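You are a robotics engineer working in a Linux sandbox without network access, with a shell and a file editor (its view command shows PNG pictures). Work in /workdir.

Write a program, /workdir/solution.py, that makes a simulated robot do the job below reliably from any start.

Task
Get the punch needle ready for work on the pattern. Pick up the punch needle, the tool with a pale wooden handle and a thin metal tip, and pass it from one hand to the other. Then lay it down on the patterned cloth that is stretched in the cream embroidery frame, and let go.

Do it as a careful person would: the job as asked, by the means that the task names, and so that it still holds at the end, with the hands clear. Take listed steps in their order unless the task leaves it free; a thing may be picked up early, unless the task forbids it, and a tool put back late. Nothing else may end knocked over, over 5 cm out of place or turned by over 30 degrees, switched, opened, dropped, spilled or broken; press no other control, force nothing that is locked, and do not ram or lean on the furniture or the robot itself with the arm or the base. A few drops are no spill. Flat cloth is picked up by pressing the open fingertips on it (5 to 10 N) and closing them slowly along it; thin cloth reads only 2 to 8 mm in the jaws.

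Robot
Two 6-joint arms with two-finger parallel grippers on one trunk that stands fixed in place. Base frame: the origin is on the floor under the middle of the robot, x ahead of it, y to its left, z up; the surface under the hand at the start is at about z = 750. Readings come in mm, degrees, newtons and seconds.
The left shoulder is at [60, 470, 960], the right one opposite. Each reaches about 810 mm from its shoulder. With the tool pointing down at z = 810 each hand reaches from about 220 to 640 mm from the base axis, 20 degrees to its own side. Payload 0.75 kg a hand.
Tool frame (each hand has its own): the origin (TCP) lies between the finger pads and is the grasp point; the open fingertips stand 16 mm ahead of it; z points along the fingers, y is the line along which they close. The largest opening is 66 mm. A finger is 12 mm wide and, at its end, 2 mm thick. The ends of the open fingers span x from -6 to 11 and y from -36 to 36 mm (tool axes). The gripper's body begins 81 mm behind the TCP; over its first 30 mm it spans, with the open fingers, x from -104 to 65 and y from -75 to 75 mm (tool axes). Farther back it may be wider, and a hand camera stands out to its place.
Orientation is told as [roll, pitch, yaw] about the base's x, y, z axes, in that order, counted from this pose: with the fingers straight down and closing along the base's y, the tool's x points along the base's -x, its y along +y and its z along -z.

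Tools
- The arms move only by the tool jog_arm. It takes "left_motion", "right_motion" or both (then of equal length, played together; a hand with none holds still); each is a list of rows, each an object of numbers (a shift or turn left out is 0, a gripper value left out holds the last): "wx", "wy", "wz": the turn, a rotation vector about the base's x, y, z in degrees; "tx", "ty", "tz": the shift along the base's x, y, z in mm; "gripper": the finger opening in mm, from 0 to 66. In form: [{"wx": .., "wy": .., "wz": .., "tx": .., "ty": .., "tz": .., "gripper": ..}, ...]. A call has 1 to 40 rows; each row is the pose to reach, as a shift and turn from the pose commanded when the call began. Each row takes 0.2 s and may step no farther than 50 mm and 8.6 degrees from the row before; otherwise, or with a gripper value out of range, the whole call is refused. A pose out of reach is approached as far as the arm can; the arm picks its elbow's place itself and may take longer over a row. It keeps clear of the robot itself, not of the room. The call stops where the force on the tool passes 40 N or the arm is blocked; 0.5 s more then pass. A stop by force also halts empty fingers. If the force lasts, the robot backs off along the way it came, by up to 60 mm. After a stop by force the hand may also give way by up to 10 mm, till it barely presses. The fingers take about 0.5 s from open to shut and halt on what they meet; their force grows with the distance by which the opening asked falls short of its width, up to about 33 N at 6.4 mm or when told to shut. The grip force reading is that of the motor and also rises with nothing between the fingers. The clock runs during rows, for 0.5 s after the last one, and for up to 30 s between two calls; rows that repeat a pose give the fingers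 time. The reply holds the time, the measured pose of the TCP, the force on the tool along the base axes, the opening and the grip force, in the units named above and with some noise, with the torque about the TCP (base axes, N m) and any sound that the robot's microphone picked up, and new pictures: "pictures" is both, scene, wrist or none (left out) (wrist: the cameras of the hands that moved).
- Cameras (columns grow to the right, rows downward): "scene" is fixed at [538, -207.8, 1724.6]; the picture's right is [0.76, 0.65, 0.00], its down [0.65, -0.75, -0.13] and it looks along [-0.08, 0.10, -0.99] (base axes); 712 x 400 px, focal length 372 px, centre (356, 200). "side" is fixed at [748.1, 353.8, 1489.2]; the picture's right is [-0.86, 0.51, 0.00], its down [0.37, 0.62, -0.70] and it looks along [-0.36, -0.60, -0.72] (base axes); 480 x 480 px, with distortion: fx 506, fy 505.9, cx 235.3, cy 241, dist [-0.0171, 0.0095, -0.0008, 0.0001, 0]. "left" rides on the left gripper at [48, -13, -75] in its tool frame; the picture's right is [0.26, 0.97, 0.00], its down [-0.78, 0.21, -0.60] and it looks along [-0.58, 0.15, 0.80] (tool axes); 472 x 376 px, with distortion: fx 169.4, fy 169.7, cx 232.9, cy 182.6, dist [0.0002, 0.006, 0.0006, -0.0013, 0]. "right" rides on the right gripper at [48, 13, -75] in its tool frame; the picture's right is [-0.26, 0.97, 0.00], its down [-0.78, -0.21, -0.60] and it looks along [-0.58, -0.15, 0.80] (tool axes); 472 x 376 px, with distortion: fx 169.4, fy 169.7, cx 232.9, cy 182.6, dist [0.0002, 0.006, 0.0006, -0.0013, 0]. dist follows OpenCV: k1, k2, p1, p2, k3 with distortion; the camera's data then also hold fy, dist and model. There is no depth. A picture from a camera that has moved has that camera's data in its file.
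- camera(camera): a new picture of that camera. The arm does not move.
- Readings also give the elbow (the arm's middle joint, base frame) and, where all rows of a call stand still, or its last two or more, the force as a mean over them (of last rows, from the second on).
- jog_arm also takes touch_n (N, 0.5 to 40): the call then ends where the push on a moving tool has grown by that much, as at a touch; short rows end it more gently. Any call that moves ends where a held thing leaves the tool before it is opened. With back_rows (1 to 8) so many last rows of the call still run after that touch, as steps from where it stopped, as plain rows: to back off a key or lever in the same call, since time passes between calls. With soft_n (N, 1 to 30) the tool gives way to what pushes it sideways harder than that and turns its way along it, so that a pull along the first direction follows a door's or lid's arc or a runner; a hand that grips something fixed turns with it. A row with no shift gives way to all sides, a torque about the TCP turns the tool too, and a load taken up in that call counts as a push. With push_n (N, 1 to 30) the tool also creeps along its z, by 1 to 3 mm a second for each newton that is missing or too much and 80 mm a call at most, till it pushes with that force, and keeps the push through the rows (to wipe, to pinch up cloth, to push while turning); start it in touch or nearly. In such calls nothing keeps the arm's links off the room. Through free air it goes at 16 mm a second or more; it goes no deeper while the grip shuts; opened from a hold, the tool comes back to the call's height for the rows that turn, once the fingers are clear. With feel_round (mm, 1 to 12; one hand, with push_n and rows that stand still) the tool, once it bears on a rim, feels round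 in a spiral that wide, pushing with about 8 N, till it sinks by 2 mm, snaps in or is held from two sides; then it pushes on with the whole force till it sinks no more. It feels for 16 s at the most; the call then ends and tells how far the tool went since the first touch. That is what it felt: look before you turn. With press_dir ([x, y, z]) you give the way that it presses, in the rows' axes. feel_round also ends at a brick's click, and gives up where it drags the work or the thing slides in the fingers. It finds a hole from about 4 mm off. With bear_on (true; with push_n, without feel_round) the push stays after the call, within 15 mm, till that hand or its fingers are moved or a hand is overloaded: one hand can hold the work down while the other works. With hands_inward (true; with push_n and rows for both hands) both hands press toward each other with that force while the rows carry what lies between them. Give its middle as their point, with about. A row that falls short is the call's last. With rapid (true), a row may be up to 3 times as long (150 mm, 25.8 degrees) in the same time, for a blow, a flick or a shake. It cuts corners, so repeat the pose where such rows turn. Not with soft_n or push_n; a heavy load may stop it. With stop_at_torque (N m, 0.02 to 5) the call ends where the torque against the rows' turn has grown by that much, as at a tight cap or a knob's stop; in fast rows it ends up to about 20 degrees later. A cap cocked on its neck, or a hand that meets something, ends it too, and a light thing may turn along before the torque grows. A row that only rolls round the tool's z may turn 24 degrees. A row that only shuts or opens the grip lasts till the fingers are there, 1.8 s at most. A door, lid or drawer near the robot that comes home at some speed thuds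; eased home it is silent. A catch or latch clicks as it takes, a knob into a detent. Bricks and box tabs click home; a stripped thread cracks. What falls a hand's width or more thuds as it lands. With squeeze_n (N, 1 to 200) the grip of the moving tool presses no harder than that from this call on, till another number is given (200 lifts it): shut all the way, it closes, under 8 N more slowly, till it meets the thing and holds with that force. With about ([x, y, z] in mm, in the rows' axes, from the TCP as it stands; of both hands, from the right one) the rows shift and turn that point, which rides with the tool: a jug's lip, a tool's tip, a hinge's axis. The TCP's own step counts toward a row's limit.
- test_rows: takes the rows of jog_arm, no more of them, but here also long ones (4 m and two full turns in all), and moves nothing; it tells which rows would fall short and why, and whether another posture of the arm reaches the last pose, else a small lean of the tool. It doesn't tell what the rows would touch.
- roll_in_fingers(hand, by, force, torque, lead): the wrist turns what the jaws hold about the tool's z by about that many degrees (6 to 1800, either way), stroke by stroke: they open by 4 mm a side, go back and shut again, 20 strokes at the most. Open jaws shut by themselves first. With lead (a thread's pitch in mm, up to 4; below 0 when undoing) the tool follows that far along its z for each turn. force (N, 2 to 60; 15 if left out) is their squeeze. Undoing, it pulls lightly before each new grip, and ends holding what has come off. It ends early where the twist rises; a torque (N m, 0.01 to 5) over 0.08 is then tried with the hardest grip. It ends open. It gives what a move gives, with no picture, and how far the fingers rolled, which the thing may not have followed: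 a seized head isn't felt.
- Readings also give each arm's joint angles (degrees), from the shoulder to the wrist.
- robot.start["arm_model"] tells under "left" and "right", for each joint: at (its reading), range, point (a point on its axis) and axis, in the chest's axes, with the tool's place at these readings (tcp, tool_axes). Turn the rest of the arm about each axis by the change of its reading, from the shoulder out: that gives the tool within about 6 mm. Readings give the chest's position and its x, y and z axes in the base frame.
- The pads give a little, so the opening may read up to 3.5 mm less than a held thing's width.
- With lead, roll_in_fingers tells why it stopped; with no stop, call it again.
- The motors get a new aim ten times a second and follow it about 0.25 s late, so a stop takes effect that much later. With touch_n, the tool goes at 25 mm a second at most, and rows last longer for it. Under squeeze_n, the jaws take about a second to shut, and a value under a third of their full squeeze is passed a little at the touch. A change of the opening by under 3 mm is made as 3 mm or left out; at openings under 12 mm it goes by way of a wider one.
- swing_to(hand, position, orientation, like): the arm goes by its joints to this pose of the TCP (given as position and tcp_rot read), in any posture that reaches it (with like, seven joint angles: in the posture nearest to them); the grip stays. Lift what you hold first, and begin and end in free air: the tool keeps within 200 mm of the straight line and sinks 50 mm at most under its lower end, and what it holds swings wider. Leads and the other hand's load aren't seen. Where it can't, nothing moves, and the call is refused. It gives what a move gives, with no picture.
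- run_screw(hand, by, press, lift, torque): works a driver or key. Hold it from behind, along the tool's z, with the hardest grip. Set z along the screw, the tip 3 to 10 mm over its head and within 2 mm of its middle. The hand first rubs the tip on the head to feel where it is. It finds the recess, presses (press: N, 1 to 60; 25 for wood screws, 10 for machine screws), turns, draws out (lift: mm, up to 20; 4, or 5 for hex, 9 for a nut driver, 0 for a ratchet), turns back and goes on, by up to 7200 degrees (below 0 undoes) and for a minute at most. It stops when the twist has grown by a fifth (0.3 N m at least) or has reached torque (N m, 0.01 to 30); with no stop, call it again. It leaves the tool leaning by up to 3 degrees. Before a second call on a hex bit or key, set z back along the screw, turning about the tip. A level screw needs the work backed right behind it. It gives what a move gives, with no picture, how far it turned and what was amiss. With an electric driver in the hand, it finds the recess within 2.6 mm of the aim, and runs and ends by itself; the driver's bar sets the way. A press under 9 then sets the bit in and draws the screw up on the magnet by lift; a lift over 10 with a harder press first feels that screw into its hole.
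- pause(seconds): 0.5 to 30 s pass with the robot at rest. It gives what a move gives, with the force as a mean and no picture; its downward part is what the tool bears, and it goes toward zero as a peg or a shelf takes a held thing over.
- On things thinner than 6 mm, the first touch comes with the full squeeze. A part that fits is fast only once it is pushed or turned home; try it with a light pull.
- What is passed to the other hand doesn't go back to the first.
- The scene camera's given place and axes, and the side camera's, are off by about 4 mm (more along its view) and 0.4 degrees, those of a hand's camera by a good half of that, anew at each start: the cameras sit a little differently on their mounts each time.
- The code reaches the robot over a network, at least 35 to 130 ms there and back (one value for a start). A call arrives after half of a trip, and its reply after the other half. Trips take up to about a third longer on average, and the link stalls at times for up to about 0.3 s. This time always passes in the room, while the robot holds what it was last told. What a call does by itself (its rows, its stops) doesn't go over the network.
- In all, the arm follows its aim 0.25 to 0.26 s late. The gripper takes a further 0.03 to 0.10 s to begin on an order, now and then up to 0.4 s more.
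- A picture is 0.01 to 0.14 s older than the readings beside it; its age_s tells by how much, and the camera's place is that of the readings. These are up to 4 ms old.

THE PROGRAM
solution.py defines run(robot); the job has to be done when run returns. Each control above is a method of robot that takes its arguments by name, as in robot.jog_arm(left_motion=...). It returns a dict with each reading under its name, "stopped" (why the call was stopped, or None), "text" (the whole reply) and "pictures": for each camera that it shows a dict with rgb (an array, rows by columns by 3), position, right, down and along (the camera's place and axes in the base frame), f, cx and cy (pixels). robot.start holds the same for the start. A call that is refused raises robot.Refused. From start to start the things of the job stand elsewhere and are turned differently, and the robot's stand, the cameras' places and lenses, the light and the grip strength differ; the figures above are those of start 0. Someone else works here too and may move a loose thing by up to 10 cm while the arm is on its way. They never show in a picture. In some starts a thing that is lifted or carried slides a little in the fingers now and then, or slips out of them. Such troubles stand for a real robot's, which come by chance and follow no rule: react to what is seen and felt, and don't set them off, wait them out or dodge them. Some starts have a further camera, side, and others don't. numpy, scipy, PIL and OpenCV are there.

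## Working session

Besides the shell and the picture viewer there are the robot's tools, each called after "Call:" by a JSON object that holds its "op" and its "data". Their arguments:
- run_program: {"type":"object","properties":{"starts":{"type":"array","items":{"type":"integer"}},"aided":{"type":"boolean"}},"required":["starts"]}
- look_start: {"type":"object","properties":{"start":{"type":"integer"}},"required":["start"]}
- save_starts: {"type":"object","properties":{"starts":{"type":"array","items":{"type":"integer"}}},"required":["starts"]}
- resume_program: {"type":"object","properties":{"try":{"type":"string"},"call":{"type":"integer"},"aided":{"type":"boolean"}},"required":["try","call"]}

Start 0 reads:
time: 0.0
left_position: [336.9, 109.3, 1026.7]
left_tcp_rot: [0.5, 0.3, 0.0]
left_force: [-0.9, 0.2, 0.1]
left_ft_torque: [0.01, 0.01, 0.0]
left_gripper_width: 65.9
left_grasp_force: 0.0
left_joint angles: [52.5, 19.6, 0.0, 69.7, 0.0, 91.3, 52.4]
left_elbow: [155.0, 346.1, 1223.2]
right_position: [402.6, -316.1, 1051.7]
right_tcp_rot: [-0.2, 0.6, 0.0]
right_force: [0.4, 0.2, 0.3]
right_ft_torque: [0.04, 0.02, 0.04]
right_gripper_width: 65.9
right_grasp_force: 0.0
right_joint angles: [24.1, 3.5, 0.0, 87.3, 0.1, 89.9, 24.0]
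right_elbow: [131.0, -438.0, 1255.9]
chest position: [0.0, -0.0, 960.1]
chest axes: [[1.0, 0.0, 0.0], [0.0, 1.0, 0.0], [0.0, 0.0, 1.0]]
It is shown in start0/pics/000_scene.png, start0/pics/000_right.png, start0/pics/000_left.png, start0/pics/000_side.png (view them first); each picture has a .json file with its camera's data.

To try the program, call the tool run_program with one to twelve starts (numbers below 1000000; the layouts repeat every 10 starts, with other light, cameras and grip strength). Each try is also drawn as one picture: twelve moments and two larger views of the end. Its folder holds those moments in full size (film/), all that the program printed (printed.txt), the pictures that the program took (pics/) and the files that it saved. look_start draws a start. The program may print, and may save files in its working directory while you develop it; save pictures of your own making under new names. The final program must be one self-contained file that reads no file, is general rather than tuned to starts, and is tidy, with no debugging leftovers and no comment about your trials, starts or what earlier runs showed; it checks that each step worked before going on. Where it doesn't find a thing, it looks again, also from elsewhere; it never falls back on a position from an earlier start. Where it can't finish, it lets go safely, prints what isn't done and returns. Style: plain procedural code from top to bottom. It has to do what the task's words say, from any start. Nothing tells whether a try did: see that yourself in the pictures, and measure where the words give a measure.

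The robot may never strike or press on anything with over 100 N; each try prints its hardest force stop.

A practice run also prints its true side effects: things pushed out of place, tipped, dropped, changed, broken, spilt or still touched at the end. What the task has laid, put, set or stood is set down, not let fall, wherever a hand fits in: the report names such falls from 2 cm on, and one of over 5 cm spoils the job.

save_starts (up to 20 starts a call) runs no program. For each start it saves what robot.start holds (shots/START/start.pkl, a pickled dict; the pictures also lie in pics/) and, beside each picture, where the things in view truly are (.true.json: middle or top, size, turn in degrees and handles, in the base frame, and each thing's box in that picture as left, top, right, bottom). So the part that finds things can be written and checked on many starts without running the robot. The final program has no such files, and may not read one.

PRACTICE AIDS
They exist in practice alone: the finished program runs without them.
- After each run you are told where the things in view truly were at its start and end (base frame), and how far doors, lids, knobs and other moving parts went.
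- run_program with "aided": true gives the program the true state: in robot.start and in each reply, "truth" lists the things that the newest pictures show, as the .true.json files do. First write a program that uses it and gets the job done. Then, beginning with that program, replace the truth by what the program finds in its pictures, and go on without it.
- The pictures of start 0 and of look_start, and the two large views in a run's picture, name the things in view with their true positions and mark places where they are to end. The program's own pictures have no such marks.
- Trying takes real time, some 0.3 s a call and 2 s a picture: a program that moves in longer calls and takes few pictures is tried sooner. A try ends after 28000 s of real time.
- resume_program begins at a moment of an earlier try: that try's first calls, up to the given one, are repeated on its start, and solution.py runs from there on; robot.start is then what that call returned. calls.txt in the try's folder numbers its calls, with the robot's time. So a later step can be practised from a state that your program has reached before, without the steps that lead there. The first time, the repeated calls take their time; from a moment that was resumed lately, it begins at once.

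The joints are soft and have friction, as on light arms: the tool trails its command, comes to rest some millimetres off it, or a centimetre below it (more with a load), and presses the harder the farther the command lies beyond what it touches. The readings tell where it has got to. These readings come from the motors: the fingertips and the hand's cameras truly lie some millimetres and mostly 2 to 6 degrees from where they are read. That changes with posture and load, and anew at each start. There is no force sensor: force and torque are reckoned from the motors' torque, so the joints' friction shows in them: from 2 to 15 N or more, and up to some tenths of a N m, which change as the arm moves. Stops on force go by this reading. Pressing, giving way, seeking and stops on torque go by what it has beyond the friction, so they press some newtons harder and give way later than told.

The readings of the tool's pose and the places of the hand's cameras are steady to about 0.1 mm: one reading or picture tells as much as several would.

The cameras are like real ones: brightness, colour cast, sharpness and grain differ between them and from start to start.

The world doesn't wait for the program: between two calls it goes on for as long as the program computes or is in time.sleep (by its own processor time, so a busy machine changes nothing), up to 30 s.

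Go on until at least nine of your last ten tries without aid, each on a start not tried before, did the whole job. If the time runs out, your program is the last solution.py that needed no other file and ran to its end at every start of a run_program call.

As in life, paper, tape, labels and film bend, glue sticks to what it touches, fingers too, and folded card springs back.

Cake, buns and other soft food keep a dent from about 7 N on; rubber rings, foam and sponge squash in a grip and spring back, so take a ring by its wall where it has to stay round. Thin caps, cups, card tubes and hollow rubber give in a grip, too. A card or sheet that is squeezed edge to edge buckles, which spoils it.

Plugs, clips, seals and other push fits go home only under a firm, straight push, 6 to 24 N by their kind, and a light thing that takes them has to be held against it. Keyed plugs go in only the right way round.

```bash
cd /workdir; ls -laR . | head -50; for f in start0/pics/*.json; do echo $f; cat $f; echo; done; nproc; free -g; python3 -c "import cv2, scipy, numpy; print(cv2.__version__, scipy.__version__, numpy.__version__)"; pip list 2>/dev/null
```

```text
.:
total 16
drwxr-xr-x  4 agent agent 4096 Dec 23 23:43 .
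drwxr-xr-x 22 root  root  4096 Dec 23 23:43 ..
drwxr-xr-x  2 agent agent 4096 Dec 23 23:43 pics
drwxr-xr-x  3 agent agent 4096 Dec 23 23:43 start0

./pics:
total 8
drwxr-xr-x 2 agent agent 4096 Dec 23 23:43 .
drwxr-xr-x 4 agent agent 4096 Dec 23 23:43 ..

./start0:
total 12
drwxr-xr-x 3 agent agent 4096 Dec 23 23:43 .
drwxr-xr-x 4 agent agent 4096 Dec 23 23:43 ..
drwxr-xr-x 2 agent agent 4096 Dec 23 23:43 pics

./start0/pics:
total 1252
drwxr-xr-x 2 agent agent   4096 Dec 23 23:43 .
drwxr-xr-x 3 agent agent   4096 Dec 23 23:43 ..
-rw-r--r-- 1 agent agent    270 Jan  1  1970 000_left.json
-rw-r--r-- 1 agent agent 247297 Jan  1  1970 000_left.png
-rw-r--r-- 1 agent agent    276 Jan  1  1970 000_right.json
-rw-r--r-- 1 agent agent 259424 Jan  1  1970 000_right.png
-rw-r--r-- 1 agent agent    195 Jan  1  1970 000_scene.json
-rw-r--r-- 1 agent agent 415319 Jan  1  1970 000_scene.png
-rw-r--r-- 1 agent agent    275 Jan  1  1970 000_side.json
-rw-r--r-- 1 agent agent 325647 Jan  1  1970 000_side.png
start0/pics/000_left.json
{"position": [288.9, 95.9, 1102.1], "right": [-0.2568, 0.9664, 0.0094], "down": [0.779, 0.2013, 0.5939], "along": [0.572, 0.1598, -0.8045], "f": 169.4, "cx": 232.9, "cy": 182.6, "fy": 169.7, "dist": [0.0002, 0.006, 0.0006, -0.0013, 0], "model": "radial", "age_s": 0.092}
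start0/pics/000_right.json
{"position": [355.5, -303.0, 1127.9], "right": [0.2544, 0.9671, -0.0061], "down": [0.7826, -0.2022, 0.5889], "along": [0.5682, -0.1546, -0.8082], "f": 169.4, "cx": 232.9, "cy": 182.6, "fy": 169.7, "dist": [0.0002, 0.006, 0.0006, -0.0013, 0], "model": "radial", "age_s": 0.086}
start0/pics/000_scene.json
{"position": [538.0, -207.8, 1724.6], "right": [0.7587, 0.6514, 0.0], "down": [0.6463, -0.7528, -0.1253], "along": [-0.0816, 0.095, -0.9921], "f": 372.1, "cx": 356.0, "cy": 200.0, "age_s": 0.067}
start0/pics/000_side.json
{"position": [748.1, 353.8, 1489.2], "right": [-0.8599, 0.5104, 0.0], "down": [0.3652, 0.6152, -0.6987], "along": [-0.3566, -0.6008, -0.7154], "f": 506.0, "cx": 235.3, "cy": 241.0, "fy": 505.9, "dist": [-0.0171, 0.0095, -0.0008, 0.0001, 0], "model": "radial", "age_s": 0.094}
2
               total        used        free      shared  buff/cache   available
Mem:               3           0           3           0           0           3
Swap:              0           0           0
4.12.0 1.16.1 2.3.5
```

View /workdir/start0/pics/000_scene.png

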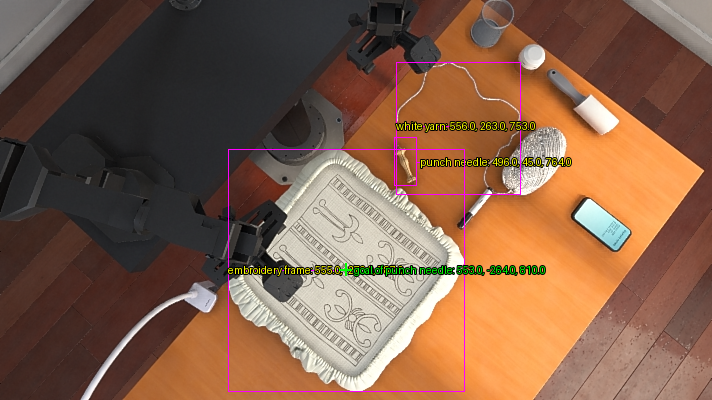

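View /workdir/start0/pics/000_right.png

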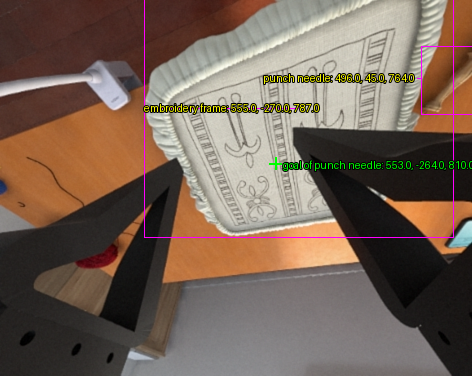

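View /workdir/start0/pics/000_left.png

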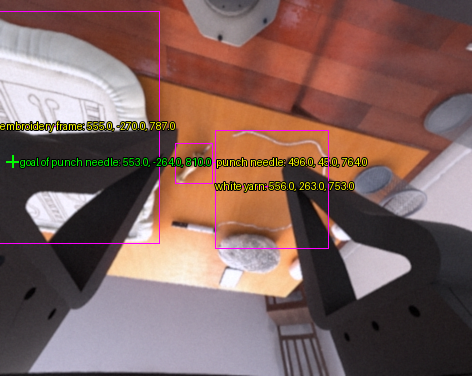

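View /workdir/start0/pics/000_side.png

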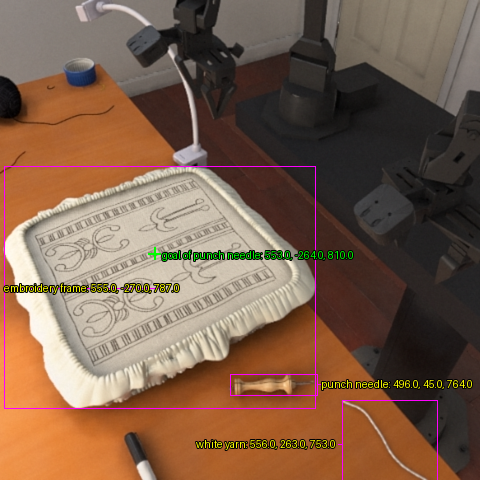

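Call:
{"op": "save_starts", "data": {"starts": [0,1,2,3,4,5,6,7,8,9,10,11,12,13,14,15,16,17,18,19]}}

```text
shots/0: start.pkl, pics/000_scene.true.json, pics/000_right.true.json, pics/000_left.true.json, pics/000_side.true.json
shots/1: start.pkl, pics/000_scene.true.json, pics/000_right.true.json, pics/000_left.true.json, pics/000_side.true.json
shots/2: start.pkl, pics/000_scene.true.json, pics/000_right.true.json, pics/000_left.true.json, pics/000_side.true.json
shots/3: start.pkl, pics/000_scene.true.json, pics/000_right.true.json, pics/000_left.true.json, pics/000_side.true.json
shots/4: start.pkl, pics/000_scene.true.json, pics/000_right.true.json, pics/000_left.true.json, pics/000_side.true.json
shots/5: start.pkl, pics/000_scene.true.json, pics/000_right.true.json, pics/000_left.true.json, pics/000_side.true.json
shots/6: start.pkl, pics/000_scene.true.json, pics/000_right.true.json, pics/000_left.true.json, pics/000_side.true.json
shots/7: start.pkl, pics/000_scene.true.json, pics/000_right.true.json, pics/000_left.true.json, pics/000_side.true.json
shots/8: start.pkl, pics/000_scene.true.json, pics/000_right.true.json, pics/000_left.true.json, pics/000_side.true.json
shots/9: start.pkl, pics/000_scene.true.json, pics/000_right.true.json, pics/000_left.true.json, pics/000_side.true.json
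shots/10: start.pkl, pics/000_scene.true.json, pics/000_right.true.json, pics/000_left.true.json, pics/000_side.true.json
shots/11: start.pkl, pics/000_scene.true.json, pics/000_right.true.json, pics/000_left.true.json, pics/000_side.true.json
shots/12: start.pkl, pics/000_scene.true.json, pics/000_right.true.json, pics/000_left.true.json, pics/000_side.true.json
shots/13: start.pkl, pics/000_scene.true.json, pics/000_right.true.json, pics/000_left.true.json, pics/000_side.true.json
shots/14: start.pkl, pics/000_scene.true.json, pics/000_right.true.json, pics/000_left.true.json, pics/000_side.true.json
shots/15: start.pkl, pics/000_scene.true.json, pics/000_right.true.json, pics/000_left.true.json, pics/000_side.true.json
shots/16: start.pkl, pics/000_scene.true.json, pics/000_right.true.json, pics/000_left.true.json, pics/000_side.true.json
shots/17: start.pkl, pics/000_scene.true.json, pics/000_right.true.json, pics/000_left.true.json, pics/000_side.true.json
shots/18: start.pkl, pics/000_scene.true.json, pics/000_right.true.json, pics/000_left.true.json, pics/000_side.true.json
shots/19: start.pkl, pics/000_scene.true.json, pics/000_right.true.json, pics/000_left.true.json, pics/000_side.true.json
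```

```bash
cd /workdir; ls shots/0 shots/0/pics; cat shots/0/pics/000_scene.true.json; echo; python3 -c "
import pickle,pprint,numpy as np
s=pickle.load(open('shots/0/start.pkl','rb'))
for k,v in s.items():
    if k=='pictures':
        for c,p in v.items(): print(c,{a:(b if a!='rgb' else b.shape) for a,b in p.items()})
    else: print(k, v)
"
```

```text
shots/0:
pics
start.pkl

shots/0/pics:
000_left.json
000_left.png
000_left.true.json
000_right.json
000_right.png
000_right.true.json
000_scene.json
000_scene.png
000_scene.true.json
000_side.json
000_side.png
000_side.true.json
{"time_s": 0.0, "things": [{"name": "punch needle", "centre": [496.0, 45.0, 764.0], "size": [139.0, 30.0, 30.0], "yaw": 151.0, "tilt": 2, "foot_top_z": [747.0, 781.0], "box": [394, 137, 416, 185]}, {"name": "stretched cloth", "top": [553.0, -264.0, 810.0], "size": [300.0, 300.0], "yaw": -90.0}, {"name": "embroidery frame", "centre": [555.0, -270.0, 787.0], "size": [497.0, 483.0, 75.0], "yaw": -90.0, "tilt": 0, "foot_top_z": [750.0, 825.0], "box": [228, 149, 464, 391]}, {"name": "white yarn", "centre": [556.0, 263.0, 753.0], "corners": [[754.0, 146.0, 775.0], [657.0, 350.0, 751.0], [414.0, 342.0, 751.0], [414.0, 119.0, 751.0]], "top_z": 792.0, "box": [396, 62, 520, 194]}]}
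stopped None
text time: 0.0
left_position: [336.9, 109.3, 1026.7]
left_tcp_rot: [0.5, 0.3, 0.0]
left_force: [-0.9, 0.2, 0.1]
left_ft_torque: [0.01, 0.01, 0.0]
left_gripper_width: 65.9
left_grasp_force: 0.0
left_joint angles: [52.5, 19.6, 0.0, 69.7, 0.0, 91.3, 52.4]
left_elbow: [155.0, 346.1, 1223.2]
right_position: [402.6, -316.1, 1051.7]
right_tcp_rot: [-0.2, 0.6, 0.0]
right_force: [0.4, 0.2, 0.3]
right_ft_torque: [0.04, 0.02, 0.04]
right_gripper_width: 65.9
right_grasp_force: 0.0
right_joint angles: [24.1, 3.5, 0.0, 87.3, 0.1, 89.9, 24.0]
right_elbow: [131.0, -438.0, 1255.9]
chest position: [0.0, -0.0, 960.1]
chest axes: [[1.0, 0.0, 0.0], [0.0, 1.0, 0.0], [0.0, 0.0, 1.0]]
time 0.0
left_position [336.9, 109.3, 1026.7]
left_tcp_rot [0.5, 0.3, 0.0]
left_force [-0.9, 0.2, 0.1]
left_ft_torque [0.01, 0.01, 0.0]
left_gripper_width 65.9
left_grasp_force 0.0
left_joint angles [52.5, 19.6, 0.0, 69.7, 0.0, 91.3, 52.4]
left_elbow [155.0, 346.1, 1223.2]
right_position [402.6, -316.1, 1051.7]
right_tcp_rot [-0.2, 0.6, 0.0]
right_force [0.4, 0.2, 0.3]
right_ft_torque [0.04, 0.02, 0.04]
right_gripper_width 65.9
right_grasp_force 0.0
right_joint angles [24.1, 3.5, 0.0, 87.3, 0.1, 89.9, 24.0]
right_elbow [131.0, -438.0, 1255.9]
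chest position [0.0, -0.0, 960.1]
chest axes [[1.0, 0.0, 0.0], [0.0, 1.0, 0.0], [0.0, 0.0, 1.0]]
scene {'position': array([ 538. , -207.8, 1724.6]), 'right': array([0.7587, 0.6514, 0.    ]), 'down': array([ 0.6463, -0.7528, -0.1253]), 'along': array([-0.0816,  0.095 , -0.9921]), 'f': 372.1, 'cx': 356.0, 'cy': 200.0, 'age_s': 0.067, 'rgb': (400, 712, 3)}
right {'position': array([ 355.5, -303. , 1127.9]), 'right': array([ 0.2544,  0.9671, -0.0061]), 'down': array([ 0.7826, -0.2022,  0.5889]), 'along': array([ 0.5682, -0.1546, -0.8082]), 'f': 169.4, 'cx': 232.9, 'cy': 182.6, 'fy': 169.7, 'dist': array([ 0.0002,  0.006 ,  0.0006, -0.0013,  0.    ]), 'model': 'radial', 'age_s': 0.086, 'rgb': (376, 472, 3)}
left {'position': array([ 288.9,   95.9, 1102.1]), 'right': array([-0.2568,  0.9664,  0.0094]), 'down': array([0.779 , 0.2013, 0.5939]), 'along': array([ 0.572 ,  0.1598, -0.8045]), 'f': 169.4, 'cx': 232.9, 'cy': 182.6, 'fy': 169.7, 'dist': array([ 0.0002,  0.006 ,  0.0006, -0.0013,  0.    ]), 'model': 'radial', 'age_s': 0.092, 'rgb': (376, 472, 3)}
side {'position': array([ 748.1,  353.8, 1489.2]), 'right': array([-0.8599,  0.5104,  0.    ]), 'down': array([ 0.3652,  0.6152, -0.6987]), 'along': array([-0.3566, -0.6008, -0.7154]), 'f': 506.0, 'cx': 235.3, 'cy': 241.0, 'fy': 505.9, 'dist': array([-0.0171,  0.0095, -0.0008,  0.0001,  0.    ]), 'model': 'radial', 'age_s': 0.094, 'rgb': (480, 480, 3)}
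arm_model {'left': {'at': [52.49, 19.6, 0.0, 69.68, 0.01, 91.31, 52.44], 'range': [[-175.0, 175.0], [-104.0, 70.0], [0.0, 0.0], [2.0, 178.0], [-175.0, 175.0], [-105.0, 126.0], [-175.0, 175.0]], 'point': [[60.0, 470.0, -48.0], [60.0, 470.0, 0.0], [60.0, 470.0, 0.0], [155.4, 345.7, 262.6], [277.2, 187.0, 265.1], [338.1, 107.7, 266.4], [337.4, 108.6, 161.7]], 'axis': [[0.0, 0.0, -1.0], [0.7933, 0.6089, 0.0], [0.0, 0.0, 0.0], [0.7933, 0.6089, 0.0], [-0.6088, 0.7932, -0.0125], [0.7933, 0.6089, -0.0001], [0.0064, -0.0082, 0.9999]], 'slides': [False, False, False, False, False, False, False], 'tcp': [336.9, 109.3, 66.7], 'tool_axes': [[-1.0, 0.0001, 0.0056], [0.0001, 1.0, 0.0082], [-0.0056, 0.0082, -1.0]]}, 'right': {'at': [24.1, 3.51, 0.0, 87.29, 0.09, 89.9, 24.04], 'range': [[-175.0, 175.0], [-104.0, 70.0], [0.0, 0.0], [2.0, 178.0], [-175.0, 175.0], [-105.0, 126.0], [-175.0, 175.0]], 'point': [[60.0, -470.0, -48.1], [60.0, -470.0, 0.0], [60.0, -470.0, 0.0], [131.0, -438.2, 295.8], [313.6, -356.6, 293.0], [404.9, -315.7, 291.6], [403.6, -316.1, 186.9]], 'axis': [[0.0, 0.0, 1.0], [-0.4083, 0.9128, 0.0], [0.0, 0.0, 0.0], [-0.4083, 0.9128, 0.0], [0.9127, 0.4083, -0.014], [-0.4083, 0.9128, 0.0016], [-0.0119, -0.0035, -0.9999]], 'slides': [False, False, False, False, False, False, False], 'tcp': [402.6, -316.4, 91.9], 'tool_axes': [[-0.9999, -0.0003, 0.0111], [-0.0003, 1.0, -0.0035], [-0.0111, -0.0035, -0.9999]]}}
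```

```bash
cd /workdir; python3 -c "
import pickle,json,numpy as np,cv2
ims=[]
for i in range(20):
    s=pickle.load(open(f'shots/{i}/start.pkl','rb'))
    t=json.load(open(f'shots/{i}/pics/000_scene.true.json'))
    p=s['pictures']['scene']
    print(i,list(s['pictures']),p['rgb'].shape,p['position'],p['along'],p['f'],s['left_position'],s['right_position'],s['chest position'])
    print('   ',t)
    ims.append(cv2.resize(p['rgb'][:,:,::-1],(712,400)))
for k in range(2):
    cv2.imwrite(f'/tmp/m{k}.png',np.vstack([np.hstack(ims[k*10+2*j:k*10+2*j+2]) for j in range(5)]))
"
```

```text
0 ['scene', 'right', 'left', 'side'] (400, 712, 3) [ 538.  -207.8 1724.6] [-0.0816  0.095  -0.9921] 372.1 [336.9, 109.3, 1026.7] [402.6, -316.1, 1051.7] [0.0, -0.0, 960.1]
    {'time_s': 0.0, 'things': [{'name': 'punch needle', 'centre': [496.0, 45.0, 764.0], 'size': [139.0, 30.0, 30.0], 'yaw': 151.0, 'tilt': 2, 'foot_top_z': [747.0, 781.0], 'box': [394, 137, 416, 185]}, {'name': 'stretched cloth', 'top': [553.0, -264.0, 810.0], 'size': [300.0, 300.0], 'yaw': -90.0}, {'name': 'embroidery frame', 'centre': [555.0, -270.0, 787.0], 'size': [497.0, 483.0, 75.0], 'yaw': -90.0, 'tilt': 0, 'foot_top_z': [750.0, 825.0], 'box': [228, 149, 464, 391]}, {'name': 'white yarn', 'centre': [556.0, 263.0, 753.0], 'corners': [[754.0, 146.0, 775.0], [657.0, 350.0, 751.0], [414.0, 342.0, 751.0], [414.0, 119.0, 751.0]], 'top_z': 792.0, 'box': [396, 62, 520, 194]}]}
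1 ['scene', 'right', 'left', 'side'] (400, 712, 3) [ 768.3 -106.8 1689.5] [-0.3793 -0.0689 -0.9227] 549.5 [403.9, 108.3, 965.9] [375.9, -246.4, 999.2] [-0.0, 0.1, 960.0]
    {'time_s': 0.0, 'things': [{'name': 'punch needle', 'centre': [530.0, 60.0, 764.0], 'size': [139.0, 30.0, 30.0], 'yaw': -46.0, 'tilt': 2, 'foot_top_z': [747.0, 781.0], 'box': [447, 276, 512, 324]}, {'name': 'stretched cloth', 'top': [553.0, -314.0, 810.0], 'size': [300.0, 300.0], 'yaw': -90.0}, {'name': 'white yarn', 'centre': [556.0, 213.0, 753.0], 'corners': [[754.0, 96.0, 775.0], [657.0, 300.0, 751.0], [414.0, 292.0, 751.0], [414.0, 69.0, 751.0]], 'top_z': 792.0, 'box': [490, 233, 627, 400]}, {'name': 'embroidery frame', 'centre': [555.0, -320.0, 787.0], 'size': [497.0, 483.0, 75.0], 'yaw': -90.0, 'tilt': 0, 'foot_top_z': [750.0, 825.0], 'box': [90, 140, 407, 400]}, {'name': 'pen pot', 'centre': [440.0, 425.0, 799.0], 'size': [80.0, 80.0, 98.0], 'yaw': -90.0, 'tilt': 0, 'foot_top_z': [750.0, 848.0], 'box': [671, 254, 712, 314]}, {'name': 'marker pen', 'centre': [720.0, 19.0, 759.0], 'size': [135.0, 20.0, 18.0], 'yaw': -90.0, 'tilt': 1, 'foot_top_z': [750.0, 769.0]}, {'name': 'dial', 'centre': [580.0, 425.0, 798.0], 'moves': 'turns', 'axis': [0.0, 0.0, -1.0], 'pivot': [580.0, 425.0, 789.0], 'now': 0.0, 'shut_open': [0.0, 355.0], 'box': [692, 350, 712, 391]}, {'name': 'yarn skein', 'centre': [755.0, 205.0, 798.0], 'size': [196.0, 103.0, 96.0], 'yaw': -90.0, 'tilt': 0, 'foot_top_z': [750.0, 846.0]}, {'name': 'kitchen timer', 'centre': [580.0, 425.0, 767.0], 'size': [62.0, 62.0, 34.0], 'yaw': -70.0, 'tilt': 0, 'foot_top_z': [750.0, 784.0], 'box': [681, 351, 712, 394]}]}
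2 ['scene', 'right', 'left', 'side'] (400, 712, 3) [ 643.1 -137.5 1768.4] [-0.1147  0.067  -0.9911] 431.8 [343.2, 88.5, 1023.8] [391.5, -243.4, 987.6] [-0.1, 0.1, 960.0]
    {'time_s': 0.0, 'things': [{'name': 'punch needle', 'centre': [552.0, 162.0, 764.0], 'size': [139.0, 30.0, 30.0], 'yaw': 34.0, 'tilt': 2, 'foot_top_z': [747.0, 781.0], 'box': [414, 146, 467, 172]}, {'name': 'stretched cloth', 'top': [553.0, -314.0, 810.0], 'size': [300.0, 300.0], 'yaw': -90.0}, {'name': 'embroidery frame', 'centre': [555.0, -320.0, 787.0], 'size': [497.0, 483.0, 75.0], 'yaw': -90.0, 'tilt': 0, 'foot_top_z': [750.0, 825.0], 'box': [137, 138, 393, 400]}, {'name': 'white yarn', 'centre': [556.0, 213.0, 753.0], 'corners': [[754.0, 96.0, 775.0], [657.0, 300.0, 751.0], [414.0, 292.0, 751.0], [414.0, 69.0, 751.0]], 'top_z': 792.0, 'box': [377, 87, 512, 248]}, {'name': 'pen pot', 'centre': [440.0, 425.0, 799.0], 'size': [80.0, 80.0, 98.0], 'yaw': -90.0, 'tilt': 0, 'foot_top_z': [750.0, 848.0], 'box': [489, 36, 538, 87]}]}
3 ['scene', 'right', 'left', 'side'] (400, 712, 3) [ 539.5  -67.4 1761.3] [-0.0957 -0.1311 -0.9867] 542.9 [342.5, 90.7, 1023.6] [350.9, -227.8, 1059.3] [-0.1, -0.1, 960.1]
    {'time_s': 0.0, 'things': [{'name': 'punch needle', 'centre': [431.0, 109.0, 764.0], 'size': [139.0, 30.0, 30.0], 'yaw': -82.0, 'tilt': 2, 'foot_top_z': [747.0, 781.0], 'box': [434, 311, 490, 369]}, {'name': 'stretched cloth', 'top': [503.0, -264.0, 810.0], 'size': [300.0, 300.0], 'yaw': -90.0}, {'name': 'embroidery frame', 'centre': [505.0, -271.0, 787.0], 'size': [497.0, 483.0, 75.0], 'yaw': -90.0, 'tilt': 0, 'foot_top_z': [750.0, 825.0], 'box': [144, 43, 471, 360]}, {'name': 'white yarn', 'centre': [506.0, 263.0, 753.0], 'corners': [[704.0, 146.0, 775.0], [607.0, 350.0, 751.0], [364.0, 342.0, 751.0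], [364.0, 119.0, 751.0]], 'top_z': 792.0, 'box': [493, 320, 569, 400]}, {'name': 'marker pen', 'centre': [670.0, 69.0, 759.0], 'size': [135.0, 20.0, 18.0], 'yaw': -90.0, 'tilt': 1, 'foot_top_z': [750.0, 769.0], 'box': [314, 367, 343, 400]}]}
4 ['scene', 'right', 'left', 'side'] (400, 712, 3) [ 675.9  -89.5 1734. ] [-0.304  -0.0646 -0.9505] 549.5 [339.1, 100.0, 1012.2] [420.0, -337.0, 960.8] [0.1, -0.1, 959.9]
    {'time_s': 0.0, 'things': [{'name': 'punch needle', 'centre': [395.0, 64.0, 764.0], 'size': [139.0, 30.0, 30.0], 'yaw': 114.0, 'tilt': 2, 'foot_top_z': [747.0, 781.0], 'box': [436, 228, 510, 252]}, {'name': 'stretched cloth', 'top': [553.0, -264.0, 810.0], 'size': [300.0, 300.0], 'yaw': -90.0}, {'name': 'embroidery frame', 'centre': [555.0, -271.0, 787.0], 'size': [497.0, 483.0, 75.0], 'yaw': -90.0, 'tilt': 0, 'foot_top_z': [750.0, 825.0], 'box': [111, 157, 419, 400]}, {'name': 'white yarn', 'centre': [556.0, 263.0, 753.0], 'corners': [[754.0, 146.0, 775.0], [657.0, 350.0, 751.0], [414.0, 342.0, 751.0], [414.0, 119.0, 751.0]], 'top_z': 792.0, 'box': [500, 250, 633, 400]}, {'name': 'pen pot', 'centre': [440.0, 475.0, 799.0], 'size': [80.0, 80.0, 98.0], 'yaw': -90.0, 'tilt': 0, 'foot_top_z': [750.0, 848.0], 'box': [676, 286, 712, 337]}]}
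5 ['scene', 'right', 'left', 'side'] (400, 712, 3) [ 579.7 -417.4 1731.6] [-0.1755  0.2778 -0.9445] 332.8 [337.9, 105.1, 1010.8] [309.6, -172.3, 1062.9] [0.1, 0.2, 960.0]
    {'time_s': 0.0, 'things': [{'name': 'punch needle', 'centre': [475.0, 116.0, 764.0], 'size': [139.0, 30.0, 30.0], 'yaw': -165.0, 'tilt': 2, 'foot_top_z': [747.0, 781.0], 'box': [396, 143, 437, 159]}, {'name': 'stretched cloth', 'top': [553.0, -314.0, 810.0], 'size': [300.0, 300.0], 'yaw': -90.0}, {'name': 'white yarn', 'centre': [556.0, 213.0, 753.0], 'corners': [[754.0, 96.0, 775.0], [657.0, 300.0, 751.0], [414.0, 292.0, 751.0], [414.0, 69.0, 751.0]], 'top_z': 792.0, 'box': [392, 105, 498, 199]}, {'name': 'embroidery frame', 'centre': [555.0, -321.0, 787.0], 'size': [497.0, 483.0, 75.0], 'yaw': -90.0, 'tilt': 0, 'foot_top_z': [750.0, 825.0], 'box': [265, 179, 472, 393]}, {'name': 'pen pot', 'centre': [440.0, 425.0, 799.0], 'size': [80.0, 80.0, 98.0], 'yaw': -90.0, 'tilt': 0, 'foot_top_z': [750.0, 848.0], 'box': [438, 53, 469, 91]}]}
6 ['scene', 'right', 'left', 'side'] (400, 712, 3) [ 742.9 -130.7 1720.3] [-0.3745 -0.0103 -0.9272] 549.5 [349.5, 57.9, 1012.6] [445.4, -334.2, 1027.7] [0.0, -0.0, 960.0]
    {'time_s': 0.0, 'things': [{'name': 'punch needle', 'centre': [431.0, 126.0, 764.0], 'size': [139.0, 30.0, 30.0], 'yaw': 160.0, 'tilt': 2, 'foot_top_z': [747.0, 781.0], 'box': [486, 207, 515, 276]}, {'name': 'stretched cloth', 'top': [503.0, -314.0, 810.0], 'size': [300.0, 300.0], 'yaw': -90.0}, {'name': 'embroidery frame', 'centre': [505.0, -321.0, 787.0], 'size': [497.0, 483.0, 75.0], 'yaw': -90.0, 'tilt': 0, 'foot_top_z': [750.0, 825.0], 'box': [97, 145, 394, 400]}, {'name': 'white yarn', 'centre': [506.0, 213.0, 753.0], 'corners': [[704.0, 96.0, 775.0], [607.0, 300.0, 751.0], [364.0, 292.0, 751.0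], [364.0, 69.0, 751.0]], 'top_z': 792.0, 'box': [468, 195, 612, 400]}, {'name': 'marker pen', 'centre': [670.0, 19.0, 759.0], 'size': [135.0, 20.0, 18.0], 'yaw': -90.0, 'tilt': 1, 'foot_top_z': [750.0, 769.0], 'box': [406, 368, 489, 384]}, {'name': 'pen pot', 'centre': [390.0, 425.0, 799.0], 'size': [80.0, 80.0, 98.0], 'yaw': -90.0, 'tilt': 0, 'foot_top_z': [750.0, 848.0], 'box': [638, 185, 712, 247]}, {'name': 'yarn skein', 'centre': [705.0, 205.0, 798.0], 'size': [196.0, 103.0, 96.0], 'yaw': -90.0, 'tilt': 0, 'foot_top_z': [750.0, 846.0], 'box': [505, 366, 634, 400]}]}
7 ['scene', 'right', 'left', 'side'] (400, 712, 3) [ 438.3   83.3 1737.2] [-0.0506 -0.2    -0.9785] 527.6 [278.6, 78.7, 1055.5] [318.8, -154.0, 1027.7] [-0.2, 0.1, 959.9]
    {'time_s': 0.0, 'things': [{'name': 'punch needle', 'centre': [444.0, 141.0, 764.0], 'size': [139.0, 30.0, 30.0], 'yaw': 165.0, 'tilt': 2, 'foot_top_z': [747.0, 781.0], 'box': [319, 336, 396, 354]}, {'name': 'stretched cloth', 'top': [503.0, -264.0, 810.0], 'size': [300.0, 300.0], 'yaw': -90.0}, {'name': 'embroidery frame', 'centre': [505.0, -271.0, 787.0], 'size': [497.0, 483.0, 75.0], 'yaw': -90.0, 'tilt': 0, 'foot_top_z': [750.0, 825.0], 'box': [134, 8, 416, 277]}, {'name': 'white yarn', 'centre': [506.0, 263.0, 753.0], 'corners': [[704.0, 146.0, 775.0], [607.0, 350.0, 751.0], [364.0, 342.0, 751.0], [364.0, 119.0, 751.0]], 'top_z': 792.0, 'box': [210, 321, 431, 400]}]}
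8 ['scene', 'right', 'left', 'side'] (400, 712, 3) [ 777.8  -42.  1736.1] [-0.3463 -0.1349 -0.9284] 549.5 [344.8, 82.3, 1043.2] [410.5, -269.1, 970.2] [-0.0, -0.1, 959.9]
    {'time_s': 0.0, 'things': [{'name': 'punch needle', 'centre': [544.0, 135.0, 764.0], 'size': [139.0, 30.0, 30.0], 'yaw': 92.0, 'tilt': 2, 'foot_top_z': [747.0, 781.0], 'box': [457, 305, 535, 337]}, {'name': 'stretched cloth', 'top': [603.0, -265.0, 810.0], 'size': [300.0, 300.0], 'yaw': -90.0}, {'name': 'embroidery frame', 'centre': [605.0, -271.0, 787.0], 'size': [497.0, 483.0, 75.0], 'yaw': -90.0, 'tilt': 0, 'foot_top_z': [750.0, 825.0], 'box': [107, 134, 425, 400]}, {'name': 'white yarn', 'centre': [606.0, 263.0, 753.0], 'corners': [[804.0, 146.0, 775.0], [707.0, 350.0, 751.0], [464.0, 342.0, 751.0], [464.0, 119.0, 751.0]], 'top_z': 792.0, 'box': [497, 276, 624, 400]}]}
9 ['scene', 'right', 'left', 'side'] (400, 712, 3) [ 727.1 -166.9 1710.8] [-0.2558  0.0956 -0.962 ] 442.2 [332.7, 121.1, 1039.3] [410.6, -270.2, 1037.6] [-0.1, -0.2, 959.9]
    {'time_s': 0.0, 'things': [{'name': 'punch needle', 'centre': [557.0, 114.0, 764.0], 'size': [139.0, 30.0, 30.0], 'yaw': 118.0, 'tilt': 2, 'foot_top_z': [747.0, 781.0], 'box': [427, 182, 468, 228]}, {'name': 'stretched cloth', 'top': [553.0, -264.0, 810.0], 'size': [300.0, 300.0], 'yaw': -90.0}, {'name': 'embroidery frame', 'centre': [555.0, -271.0, 787.0], 'size': [497.0, 483.0, 75.0], 'yaw': -90.0, 'tilt': 0, 'foot_top_z': [750.0, 825.0], 'box': [151, 135, 415, 400]}, {'name': 'white yarn', 'centre': [556.0, 263.0, 753.0], 'corners': [[754.0, 146.0, 775.0], [657.0, 350.0, 751.0], [414.0, 342.0, 751.0], [414.0, 119.0, 751.0]], 'top_z': 792.0, 'box': [425, 114, 563, 284]}, {'name': 'pen pot', 'centre': [440.0, 475.0, 799.0], 'size': [80.0, 80.0, 98.0], 'yaw':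 -90.0, 'tilt': 0, 'foot_top_z': [750.0, 848.0], 'box': [550, 74, 606, 127]}]}
10 ['scene', 'right', 'left', 'side'] (400, 712, 3) [ 707.7 -260.2 1682.7] [-0.2277  0.1599 -0.9605] 403.6 [346.6, 74.4, 1041.0] [373.2, -276.8, 1040.8] [0.0, -0.0, 959.9]
    {'time_s': 0.0, 'things': [{'name': 'punch needle', 'centre': [496.0, 45.0, 764.0], 'size': [139.0, 30.0, 30.0], 'yaw': 151.0, 'tilt': 2, 'foot_top_z': [747.0, 781.0], 'box': [400, 139, 417, 192]}, {'name': 'stretched cloth', 'top': [553.0, -264.0, 810.0], 'size': [300.0, 300.0], 'yaw': -90.0}, {'name': 'embroidery frame', 'centre': [555.0, -270.0, 787.0], 'size': [497.0, 483.0, 75.0], 'yaw': -90.0, 'tilt': 0, 'foot_top_z': [750.0, 825.0], 'box': [186, 133, 447, 400]}, {'name': 'white yarn', 'centre': [556.0, 263.0, 753.0], 'corners': [[754.0, 146.0, 775.0], [657.0, 350.0, 751.0], [414.0, 342.0, 751.0], [414.0, 119.0, 751.0]], 'top_z': 792.0, 'box': [411, 81, 544, 226]}]}
11 ['scene', 'right', 'left', 'side'] (400, 712, 3) [ 625.3 -213.1 1728.1] [-0.1559  0.0964 -0.9831] 374.6 [337.4, 107.6, 998.1] [378.3, -284.4, 1011.7] [-0.1, -0.0, 959.9]
    {'time_s': 0.0, 'things': [{'name': 'punch needle', 'centre': [530.0, 60.0, 764.0], 'size': [139.0, 30.0, 30.0], 'yaw': -46.0, 'tilt': 2, 'foot_top_z': [747.0, 781.0], 'box': [416, 161, 434, 210]}, {'name': 'stretched cloth', 'top': [553.0, -314.0, 810.0], 'size': [300.0, 300.0], 'yaw': -90.0}, {'name': 'embroidery frame', 'centre': [555.0, -321.0, 787.0], 'size': [497.0, 483.0, 75.0], 'yaw': -90.0, 'tilt': 0, 'foot_top_z': [750.0, 825.0], 'box': [190, 154, 423, 396]}, {'name': 'white yarn', 'centre': [556.0, 213.0, 753.0], 'corners': [[754.0, 96.0, 775.0], [657.0, 300.0, 751.0], [414.0, 292.0, 751.0], [414.0, 69.0, 751.0]], 'top_z': 792.0, 'box': [403, 108, 524, 250]}, {'name':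 'pen pot', 'centre': [440.0, 425.0, 799.0], 'size': [80.0, 80.0, 98.0], 'yaw': -90.0, 'tilt': 0, 'foot_top_z': [750.0, 848.0], 'box': [499, 61, 545, 107]}, {'name': 'dial', 'centre': [580.0, 425.0, 798.0], 'moves': 'turns', 'axis': [0.0, 0.0, -1.0], 'pivot': [580.0, 425.0, 789.0], 'now': 0.0, 'shut_open': [0.0, 355.0], 'box': [538, 115, 565, 140]}]}
12 ['scene', 'right', 'left', 'side'] (400, 712, 3) [ 498.4 -431.1 1724.4] [ 0.0029  0.3481 -0.9375] 389.0 [397.0, 131.7, 970.9] [356.0, -220.5, 1049.3] [-0.1, 0.1, 960.1]
    {'time_s': 0.0, 'things': [{'name': 'punch needle', 'centre': [552.0, 162.0, 764.0], 'size': [139.0, 30.0, 30.0], 'yaw': 34.0, 'tilt': 2, 'foot_top_z': [747.0, 781.0], 'box': [354, 113, 394, 140]}, {'name': 'stretched cloth', 'top': [553.0, -314.0, 810.0], 'size': [300.0, 300.0], 'yaw': -90.0}, {'name': 'white yarn', 'centre': [556.0, 213.0, 753.0], 'corners': [[754.0, 96.0, 775.0], [657.0, 300.0, 751.0], [414.0, 292.0, 751.0], [414.0, 69.0, 751.0]], 'top_z': 792.0, 'box': [316, 85, 451, 158]}, {'name': 'embroidery frame', 'centre': [555.0, -321.0, 787.0], 'size': [497.0, 483.0, 75.0], 'yaw': -90.0, 'tilt': 0, 'foot_top_z': [750.0, 825.0], 'box': [279, 199, 491, 400]}, {'name': 'pen pot', 'centre': [440.0, 425.0, 799.0], 'size': [80.0, 80.0, 98.0], 'yaw': -90.0, 'tilt': 0, 'foot_top_z': [750.0, 848.0], 'box': [320, 20, 349, 65]}, {'name': 'dial', 'centre': [580.0, 425.0, 798.0], 'moves': 'turns', 'axis': [0.0, 0.0, -1.0], 'pivot': [580.0, 425.0, 789.0], 'now': 0.0, 'shut_open': [0.0, 355.0], 'box': [372, 33, 393, 54]}, {'name': 'kitchen timer', 'centre': [580.0, 425.0, 767.0], 'size': [62.0, 62.0, 34.0], 'yaw': -70.0, 'tilt': 0, 'foot_top_z': [750.0, 784.0], 'box': [371, 47, 392, 62]}, {'name': 'marker pen', 'centre': [720.0, 19.0, 759.0], 'size': [135.0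, 20.0, 18.0], 'yaw': -90.0, 'tilt': 1, 'foot_top_z': [750.0, 769.0], 'box': [433, 148, 443, 196]}, {'name': 'yarn skein', 'centre': [755.0, 205.0, 798.0], 'size': [196.0, 103.0, 96.0], 'yaw': -90.0, 'tilt': 0, 'foot_top_z': [750.0, 846.0], 'box': [426, 74, 468, 140]}]}
13 ['scene', 'right', 'left', 'side'] (400, 712, 3) [ 556.7 -370.1 1720.7] [-0.1907  0.2161 -0.9576] 380.9 [282.1, 68.9, 1058.0] [323.3, -143.5, 999.5] [0.0, 0.0, 959.9]
    {'time_s': 0.0, 'things': [{'name': 'punch needle', 'centre': [431.0, 109.0, 764.0], 'size': [139.0, 30.0, 30.0], 'yaw': -82.0, 'tilt': 2, 'foot_top_z': [747.0, 781.0], 'box': [426, 126, 453, 165]}, {'name': 'stretched cloth', 'top': [503.0, -264.0, 810.0], 'size': [300.0, 300.0], 'yaw': -90.0}, {'name': 'embroidery frame', 'centre': [505.0, -271.0, 787.0], 'size': [497.0, 483.0, 75.0], 'yaw': -90.0, 'tilt': 0, 'foot_top_z': [750.0, 825.0], 'box': [249, 151, 493, 400]}, {'name': 'white yarn', 'centre': [506.0, 263.0, 753.0], 'corners': [[704.0, 146.0, 775.0], [607.0, 350.0, 751.0], [364.0, 342.0, 751.0], [364.0, 119.0, 751.0]], 'top_z': 792.0, 'box': [420, 78, 540, 199]}]}
14 ['scene', 'right', 'left', 'side'] (400, 712, 3) [ 159.8  -64.5 1725.6] [ 0.2565 -0.0425 -0.9656] 497.4 [350.1, 52.7, 1008.7] [426.3, -308.5, 965.4] [0.1, 0.2, 960.2]
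    {'time_s': 0.0, 'things': [{'name': 'punch needle', 'centre': [395.0, 64.0, 764.0], 'size': [139.0, 30.0, 30.0], 'yaw': 114.0, 'tilt': 2, 'foot_top_z': [747.0, 781.0], 'box': [240, 204, 300, 243]}, {'name': 'stretched cloth', 'top': [553.0, -264.0, 810.0], 'size': [300.0, 300.0], 'yaw': -90.0}, {'name': 'embroidery frame', 'centre': [555.0, -270.0, 787.0], 'size': [497.0, 483.0, 75.0], 'yaw': -90.0, 'tilt': 0, 'foot_top_z': [750.0, 825.0], 'box': [298, 10, 552, 245]}, {'name': 'white yarn', 'centre': [556.0, 263.0, 753.0], 'corners': [[754.0, 146.0, 775.0], [657.0, 350.0, 751.0], [414.0, 342.0, 751.0], [414.0, 119.0, 751.0]], 'top_z': 792.0, 'box': [117, 63, 243, 234]}, {'name': 'marker pen', 'centre': [720.0, 69.0, 759.0], 'size': [135.0, 20.0, 18.0], 'yaw': -90.0, 'tilt': 1, 'foot_top_z': [750.0, 769.0], 'box': [217, 71, 281, 88]}]}
15 ['scene', 'right', 'left', 'side'] (400, 712, 3) [ 640.6   86.2 1725.9] [-0.2439 -0.2301 -0.9421] 549.5 [344.9, 80.4, 1011.5] [390.9, -215.6, 978.7] [0.1, 0.2, 960.0]
    {'time_s': 0.0, 'things': [{'name': 'punch needle', 'centre': [475.0, 116.0, 764.0], 'size': [139.0, 30.0, 30.0], 'yaw': -165.0, 'tilt': 2, 'foot_top_z': [747.0, 781.0], 'box': [410, 298, 449, 370]}, {'name': 'stretched cloth', 'top': [553.0, -314.0, 810.0], 'size': [300.0, 300.0], 'yaw': -90.0}, {'name': 'embroidery frame', 'centre': [555.0, -321.0, 787.0], 'size': [497.0, 483.0, 75.0], 'yaw': -90.0, 'tilt': 0, 'foot_top_z': [750.0, 825.0], 'box': [61, 63, 389, 369]}, {'name': 'white yarn', 'centre': [556.0, 213.0, 753.0], 'corners': [[754.0, 96.0, 775.0], [657.0, 300.0, 751.0], [414.0, 292.0, 751.0], [414.0, 69.0, 751.0]], 'top_z': 792.0, 'box': [433, 290, 533, 400]}, {'name': 'pen pot', 'centre': [440.0, 425.0, 799.0], 'size': [80.0, 80.0, 98.0], 'yaw': -90.0, 'tilt':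 0, 'foot_top_z': [750.0, 848.0]}]}
16 ['scene', 'right', 'left', 'side'] (400, 712, 3) [ 687.2 -349.5 1715.4] [-0.2614  0.2592 -0.9298] 341.0 [340.4, 98.2, 1027.3] [371.0, -192.9, 994.7] [0.1, 0.0, 960.1]
    {'time_s': 0.0, 'things': [{'name': 'punch needle', 'centre': [431.0, 126.0, 764.0], 'size': [139.0, 30.0, 30.0], 'yaw': 160.0, 'tilt': 2, 'foot_top_z': [747.0, 781.0], 'box': [395, 141, 418, 176]}, {'name': 'stretched cloth', 'top': [503.0, -314.0, 810.0], 'size': [300.0, 300.0], 'yaw': -90.0}, {'name': 'embroidery frame', 'centre': [505.0, -321.0, 787.0], 'size': [497.0, 483.0, 75.0], 'yaw': -90.0, 'tilt': 0, 'foot_top_z': [750.0, 825.0], 'box': [207, 175, 428, 400]}, {'name': 'white yarn', 'centre': [506.0, 213.0, 753.0], 'corners': [[704.0, 96.0, 775.0], [607.0, 300.0, 751.0], [364.0, 292.0, 751.0], [364.0, 69.0, 751.0]], 'top_z': 792.0, 'box': [377, 116, 483, 224]}, {'name': 'pen pot', 'centre': [390.0, 425.0, 799.0], 'size': [80.0, 80.0, 98.0], 'yaw': -90.0, 'tilt': 0, 'foot_top_z': [750.0, 848.0], 'box': [442, 69, 476, 108]}, {'name': 'marker pen', 'centre': [670.0, 19.0, 759.0], 'size': [135.0, 20.0, 18.0], 'yaw': -90.0, 'tilt': 1, 'foot_top_z': [750.0, 769.0], 'box': [424, 217, 459, 252]}, {'name': 'dial', 'centre': [530.0, 425.0, 798.0], 'moves': 'turns', 'axis': [0.0, 0.0, -1.0], 'pivot': [530.0, 425.0, 789.0], 'now': 0.0, 'shut_open': [0.0, 355.0], 'box': [481, 105, 503, 125]}, {'name': 'yarn skein', 'centre': [705.0, 205.0, 798.0], 'size': [196.0, 103.0, 96.0], 'yaw': -90.0, 'tilt': 0, 'foot_top_z': [750.0, 846.0], 'box': [466, 168, 522, 225]}]}
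17 ['scene', 'right', 'left', 'side'] (400, 712, 3) [ 573.3  -54.  1747.1] [-0.1492 -0.0927 -0.9845] 549.5 [282.2, 65.1, 1068.0] [309.1, -172.5, 1057.9] [0.0, 0.1, 959.9]
    {'time_s': 0.0, 'things': [{'name': 'punch needle', 'centre': [444.0, 141.0, 764.0], 'size': [139.0, 30.0, 30.0], 'yaw': 165.0, 'tilt': 2, 'foot_top_z': [747.0, 781.0], 'box': [464, 267, 520, 322]}, {'name': 'stretched cloth', 'top': [503.0, -264.0, 810.0], 'size': [300.0, 300.0], 'yaw': -90.0}, {'name': 'embroidery frame', 'centre': [505.0, -271.0, 787.0], 'size': [497.0, 483.0, 75.0], 'yaw': -90.0, 'tilt': 0, 'foot_top_z': [750.0, 825.0], 'box': [114, 49, 444, 372]}, {'name': 'white yarn', 'centre': [506.0, 263.0, 753.0], 'corners': [[704.0, 146.0, 775.0], [607.0, 350.0, 751.0], [364.0, 342.0, 751.0], [364.0, 119.0, 751.0]], 'top_z': 792.0, 'box': [428, 248, 614, 400]}]}
18 ['scene', 'right', 'left', 'side'] (400, 712, 3) [ 274.  -299.7 1715.8] [ 0.2883  0.258  -0.9221] 549.5 [339.3, 101.1, 975.6] [348.6, -231.0, 996.6] [-0.1, 0.1, 959.8]
    {'time_s': 0.0, 'things': [{'name': 'punch needle', 'centre': [544.0, 135.0, 764.0], 'size': [139.0, 30.0, 30.0], 'yaw': 92.0, 'tilt': 2, 'foot_top_z': [747.0, 781.0], 'box': [252, 136, 304, 179]}, {'name': 'stretched cloth', 'top': [603.0, -265.0, 810.0], 'size': [300.0, 300.0], 'yaw': -90.0}, {'name': 'embroidery frame', 'centre': [605.0, -271.0, 787.0], 'size': [497.0, 483.0, 75.0], 'yaw': -90.0, 'tilt': 0, 'foot_top_z': [750.0, 825.0], 'box': [290, 115, 630, 400]}, {'name': 'white yarn', 'centre': [606.0, 263.0, 753.0], 'corners': [[804.0, 146.0, 775.0], [707.0, 350.0, 751.0], [464.0, 342.0, 751.0], [464.0, 119.0, 751.0]], 'top_z': 792.0, 'box': [181, 48, 363, 192]}]}
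19 ['scene', 'right', 'left', 'side'] (400, 712, 3) [ 621.  -271.9 1714.7] [-0.1458  0.1747 -0.9738] 373.9 [384.5, 164.2, 966.6] [308.4, -174.5, 1060.8] [0.0, 0.1, 960.1]
    {'time_s': 0.0, 'things': [{'name': 'punch needle', 'centre': [557.0, 114.0, 764.0], 'size': [139.0, 30.0, 30.0], 'yaw': 118.0, 'tilt': 2, 'foot_top_z': [747.0, 781.0], 'box': [420, 132, 436, 179]}, {'name': 'stretched cloth', 'top': [553.0, -264.0, 810.0], 'size': [300.0, 300.0], 'yaw': -90.0}, {'name': 'white yarn', 'centre': [556.0, 263.0, 753.0], 'corners': [[754.0, 146.0, 775.0], [657.0, 350.0, 751.0], [414.0, 342.0, 751.0], [414.0, 119.0, 751.0]], 'top_z': 792.0, 'box': [387, 70, 507, 192]}, {'name': 'pen pot', 'centre': [440.0, 475.0, 799.0], 'size': [80.0, 80.0, 98.0], 'yaw': -90.0, 'tilt': 0, 'foot_top_z': [750.0, 848.0], 'box': [456, 9, 495, 56]}, {'name': 'embroidery frame', 'centre': [555.0, -271.0, 787.0], 'size': [497.0, 483.0, 75.0], 'yaw': -90.0, 'tilt': 0, 'foot_top_z': [750.0, 825.0], 'box': [220, 150, 457, 394]}, {'name': 'marker pen', 'centre': [720.0, 69.0, 759.0], 'size': [135.0, 20.0, 18.0], 'yaw': -90.0, 'tilt': 1, 'foot_top_z': [750.0, 769.0], 'box': [449, 185, 485, 228]}, {'name': 'dial', 'centre': [580.0, 475.0, 798.0], 'moves': 'turns', 'axis': [0.0, 0.0, -1.0], 'pivot': [580.0, 475.0, 789.0], 'now': 0.0, 'shut_open': [0.0, 355.0], 'box': [503, 51, 527, 74]}, {'name': 'yarn skein', 'centre': [755.0, 255.0, 798.0], 'size': [196.0, 103.0, 96.0], 'yaw': -90.0, 'tilt': 0, 'foot_top_z': [750.0, 846.0], 'box': [492, 126, 553, 192]}, {'name': 'kitchen timer', 'centre': [580.0, 475.0, 767.0], 'size': [62.0, 62.0, 34.0], 'yaw': -70.0, 'tilt': 0, 'foot_top_z': [750.0, 784.0], 'box': [498, 61, 521, 80]}]}
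```

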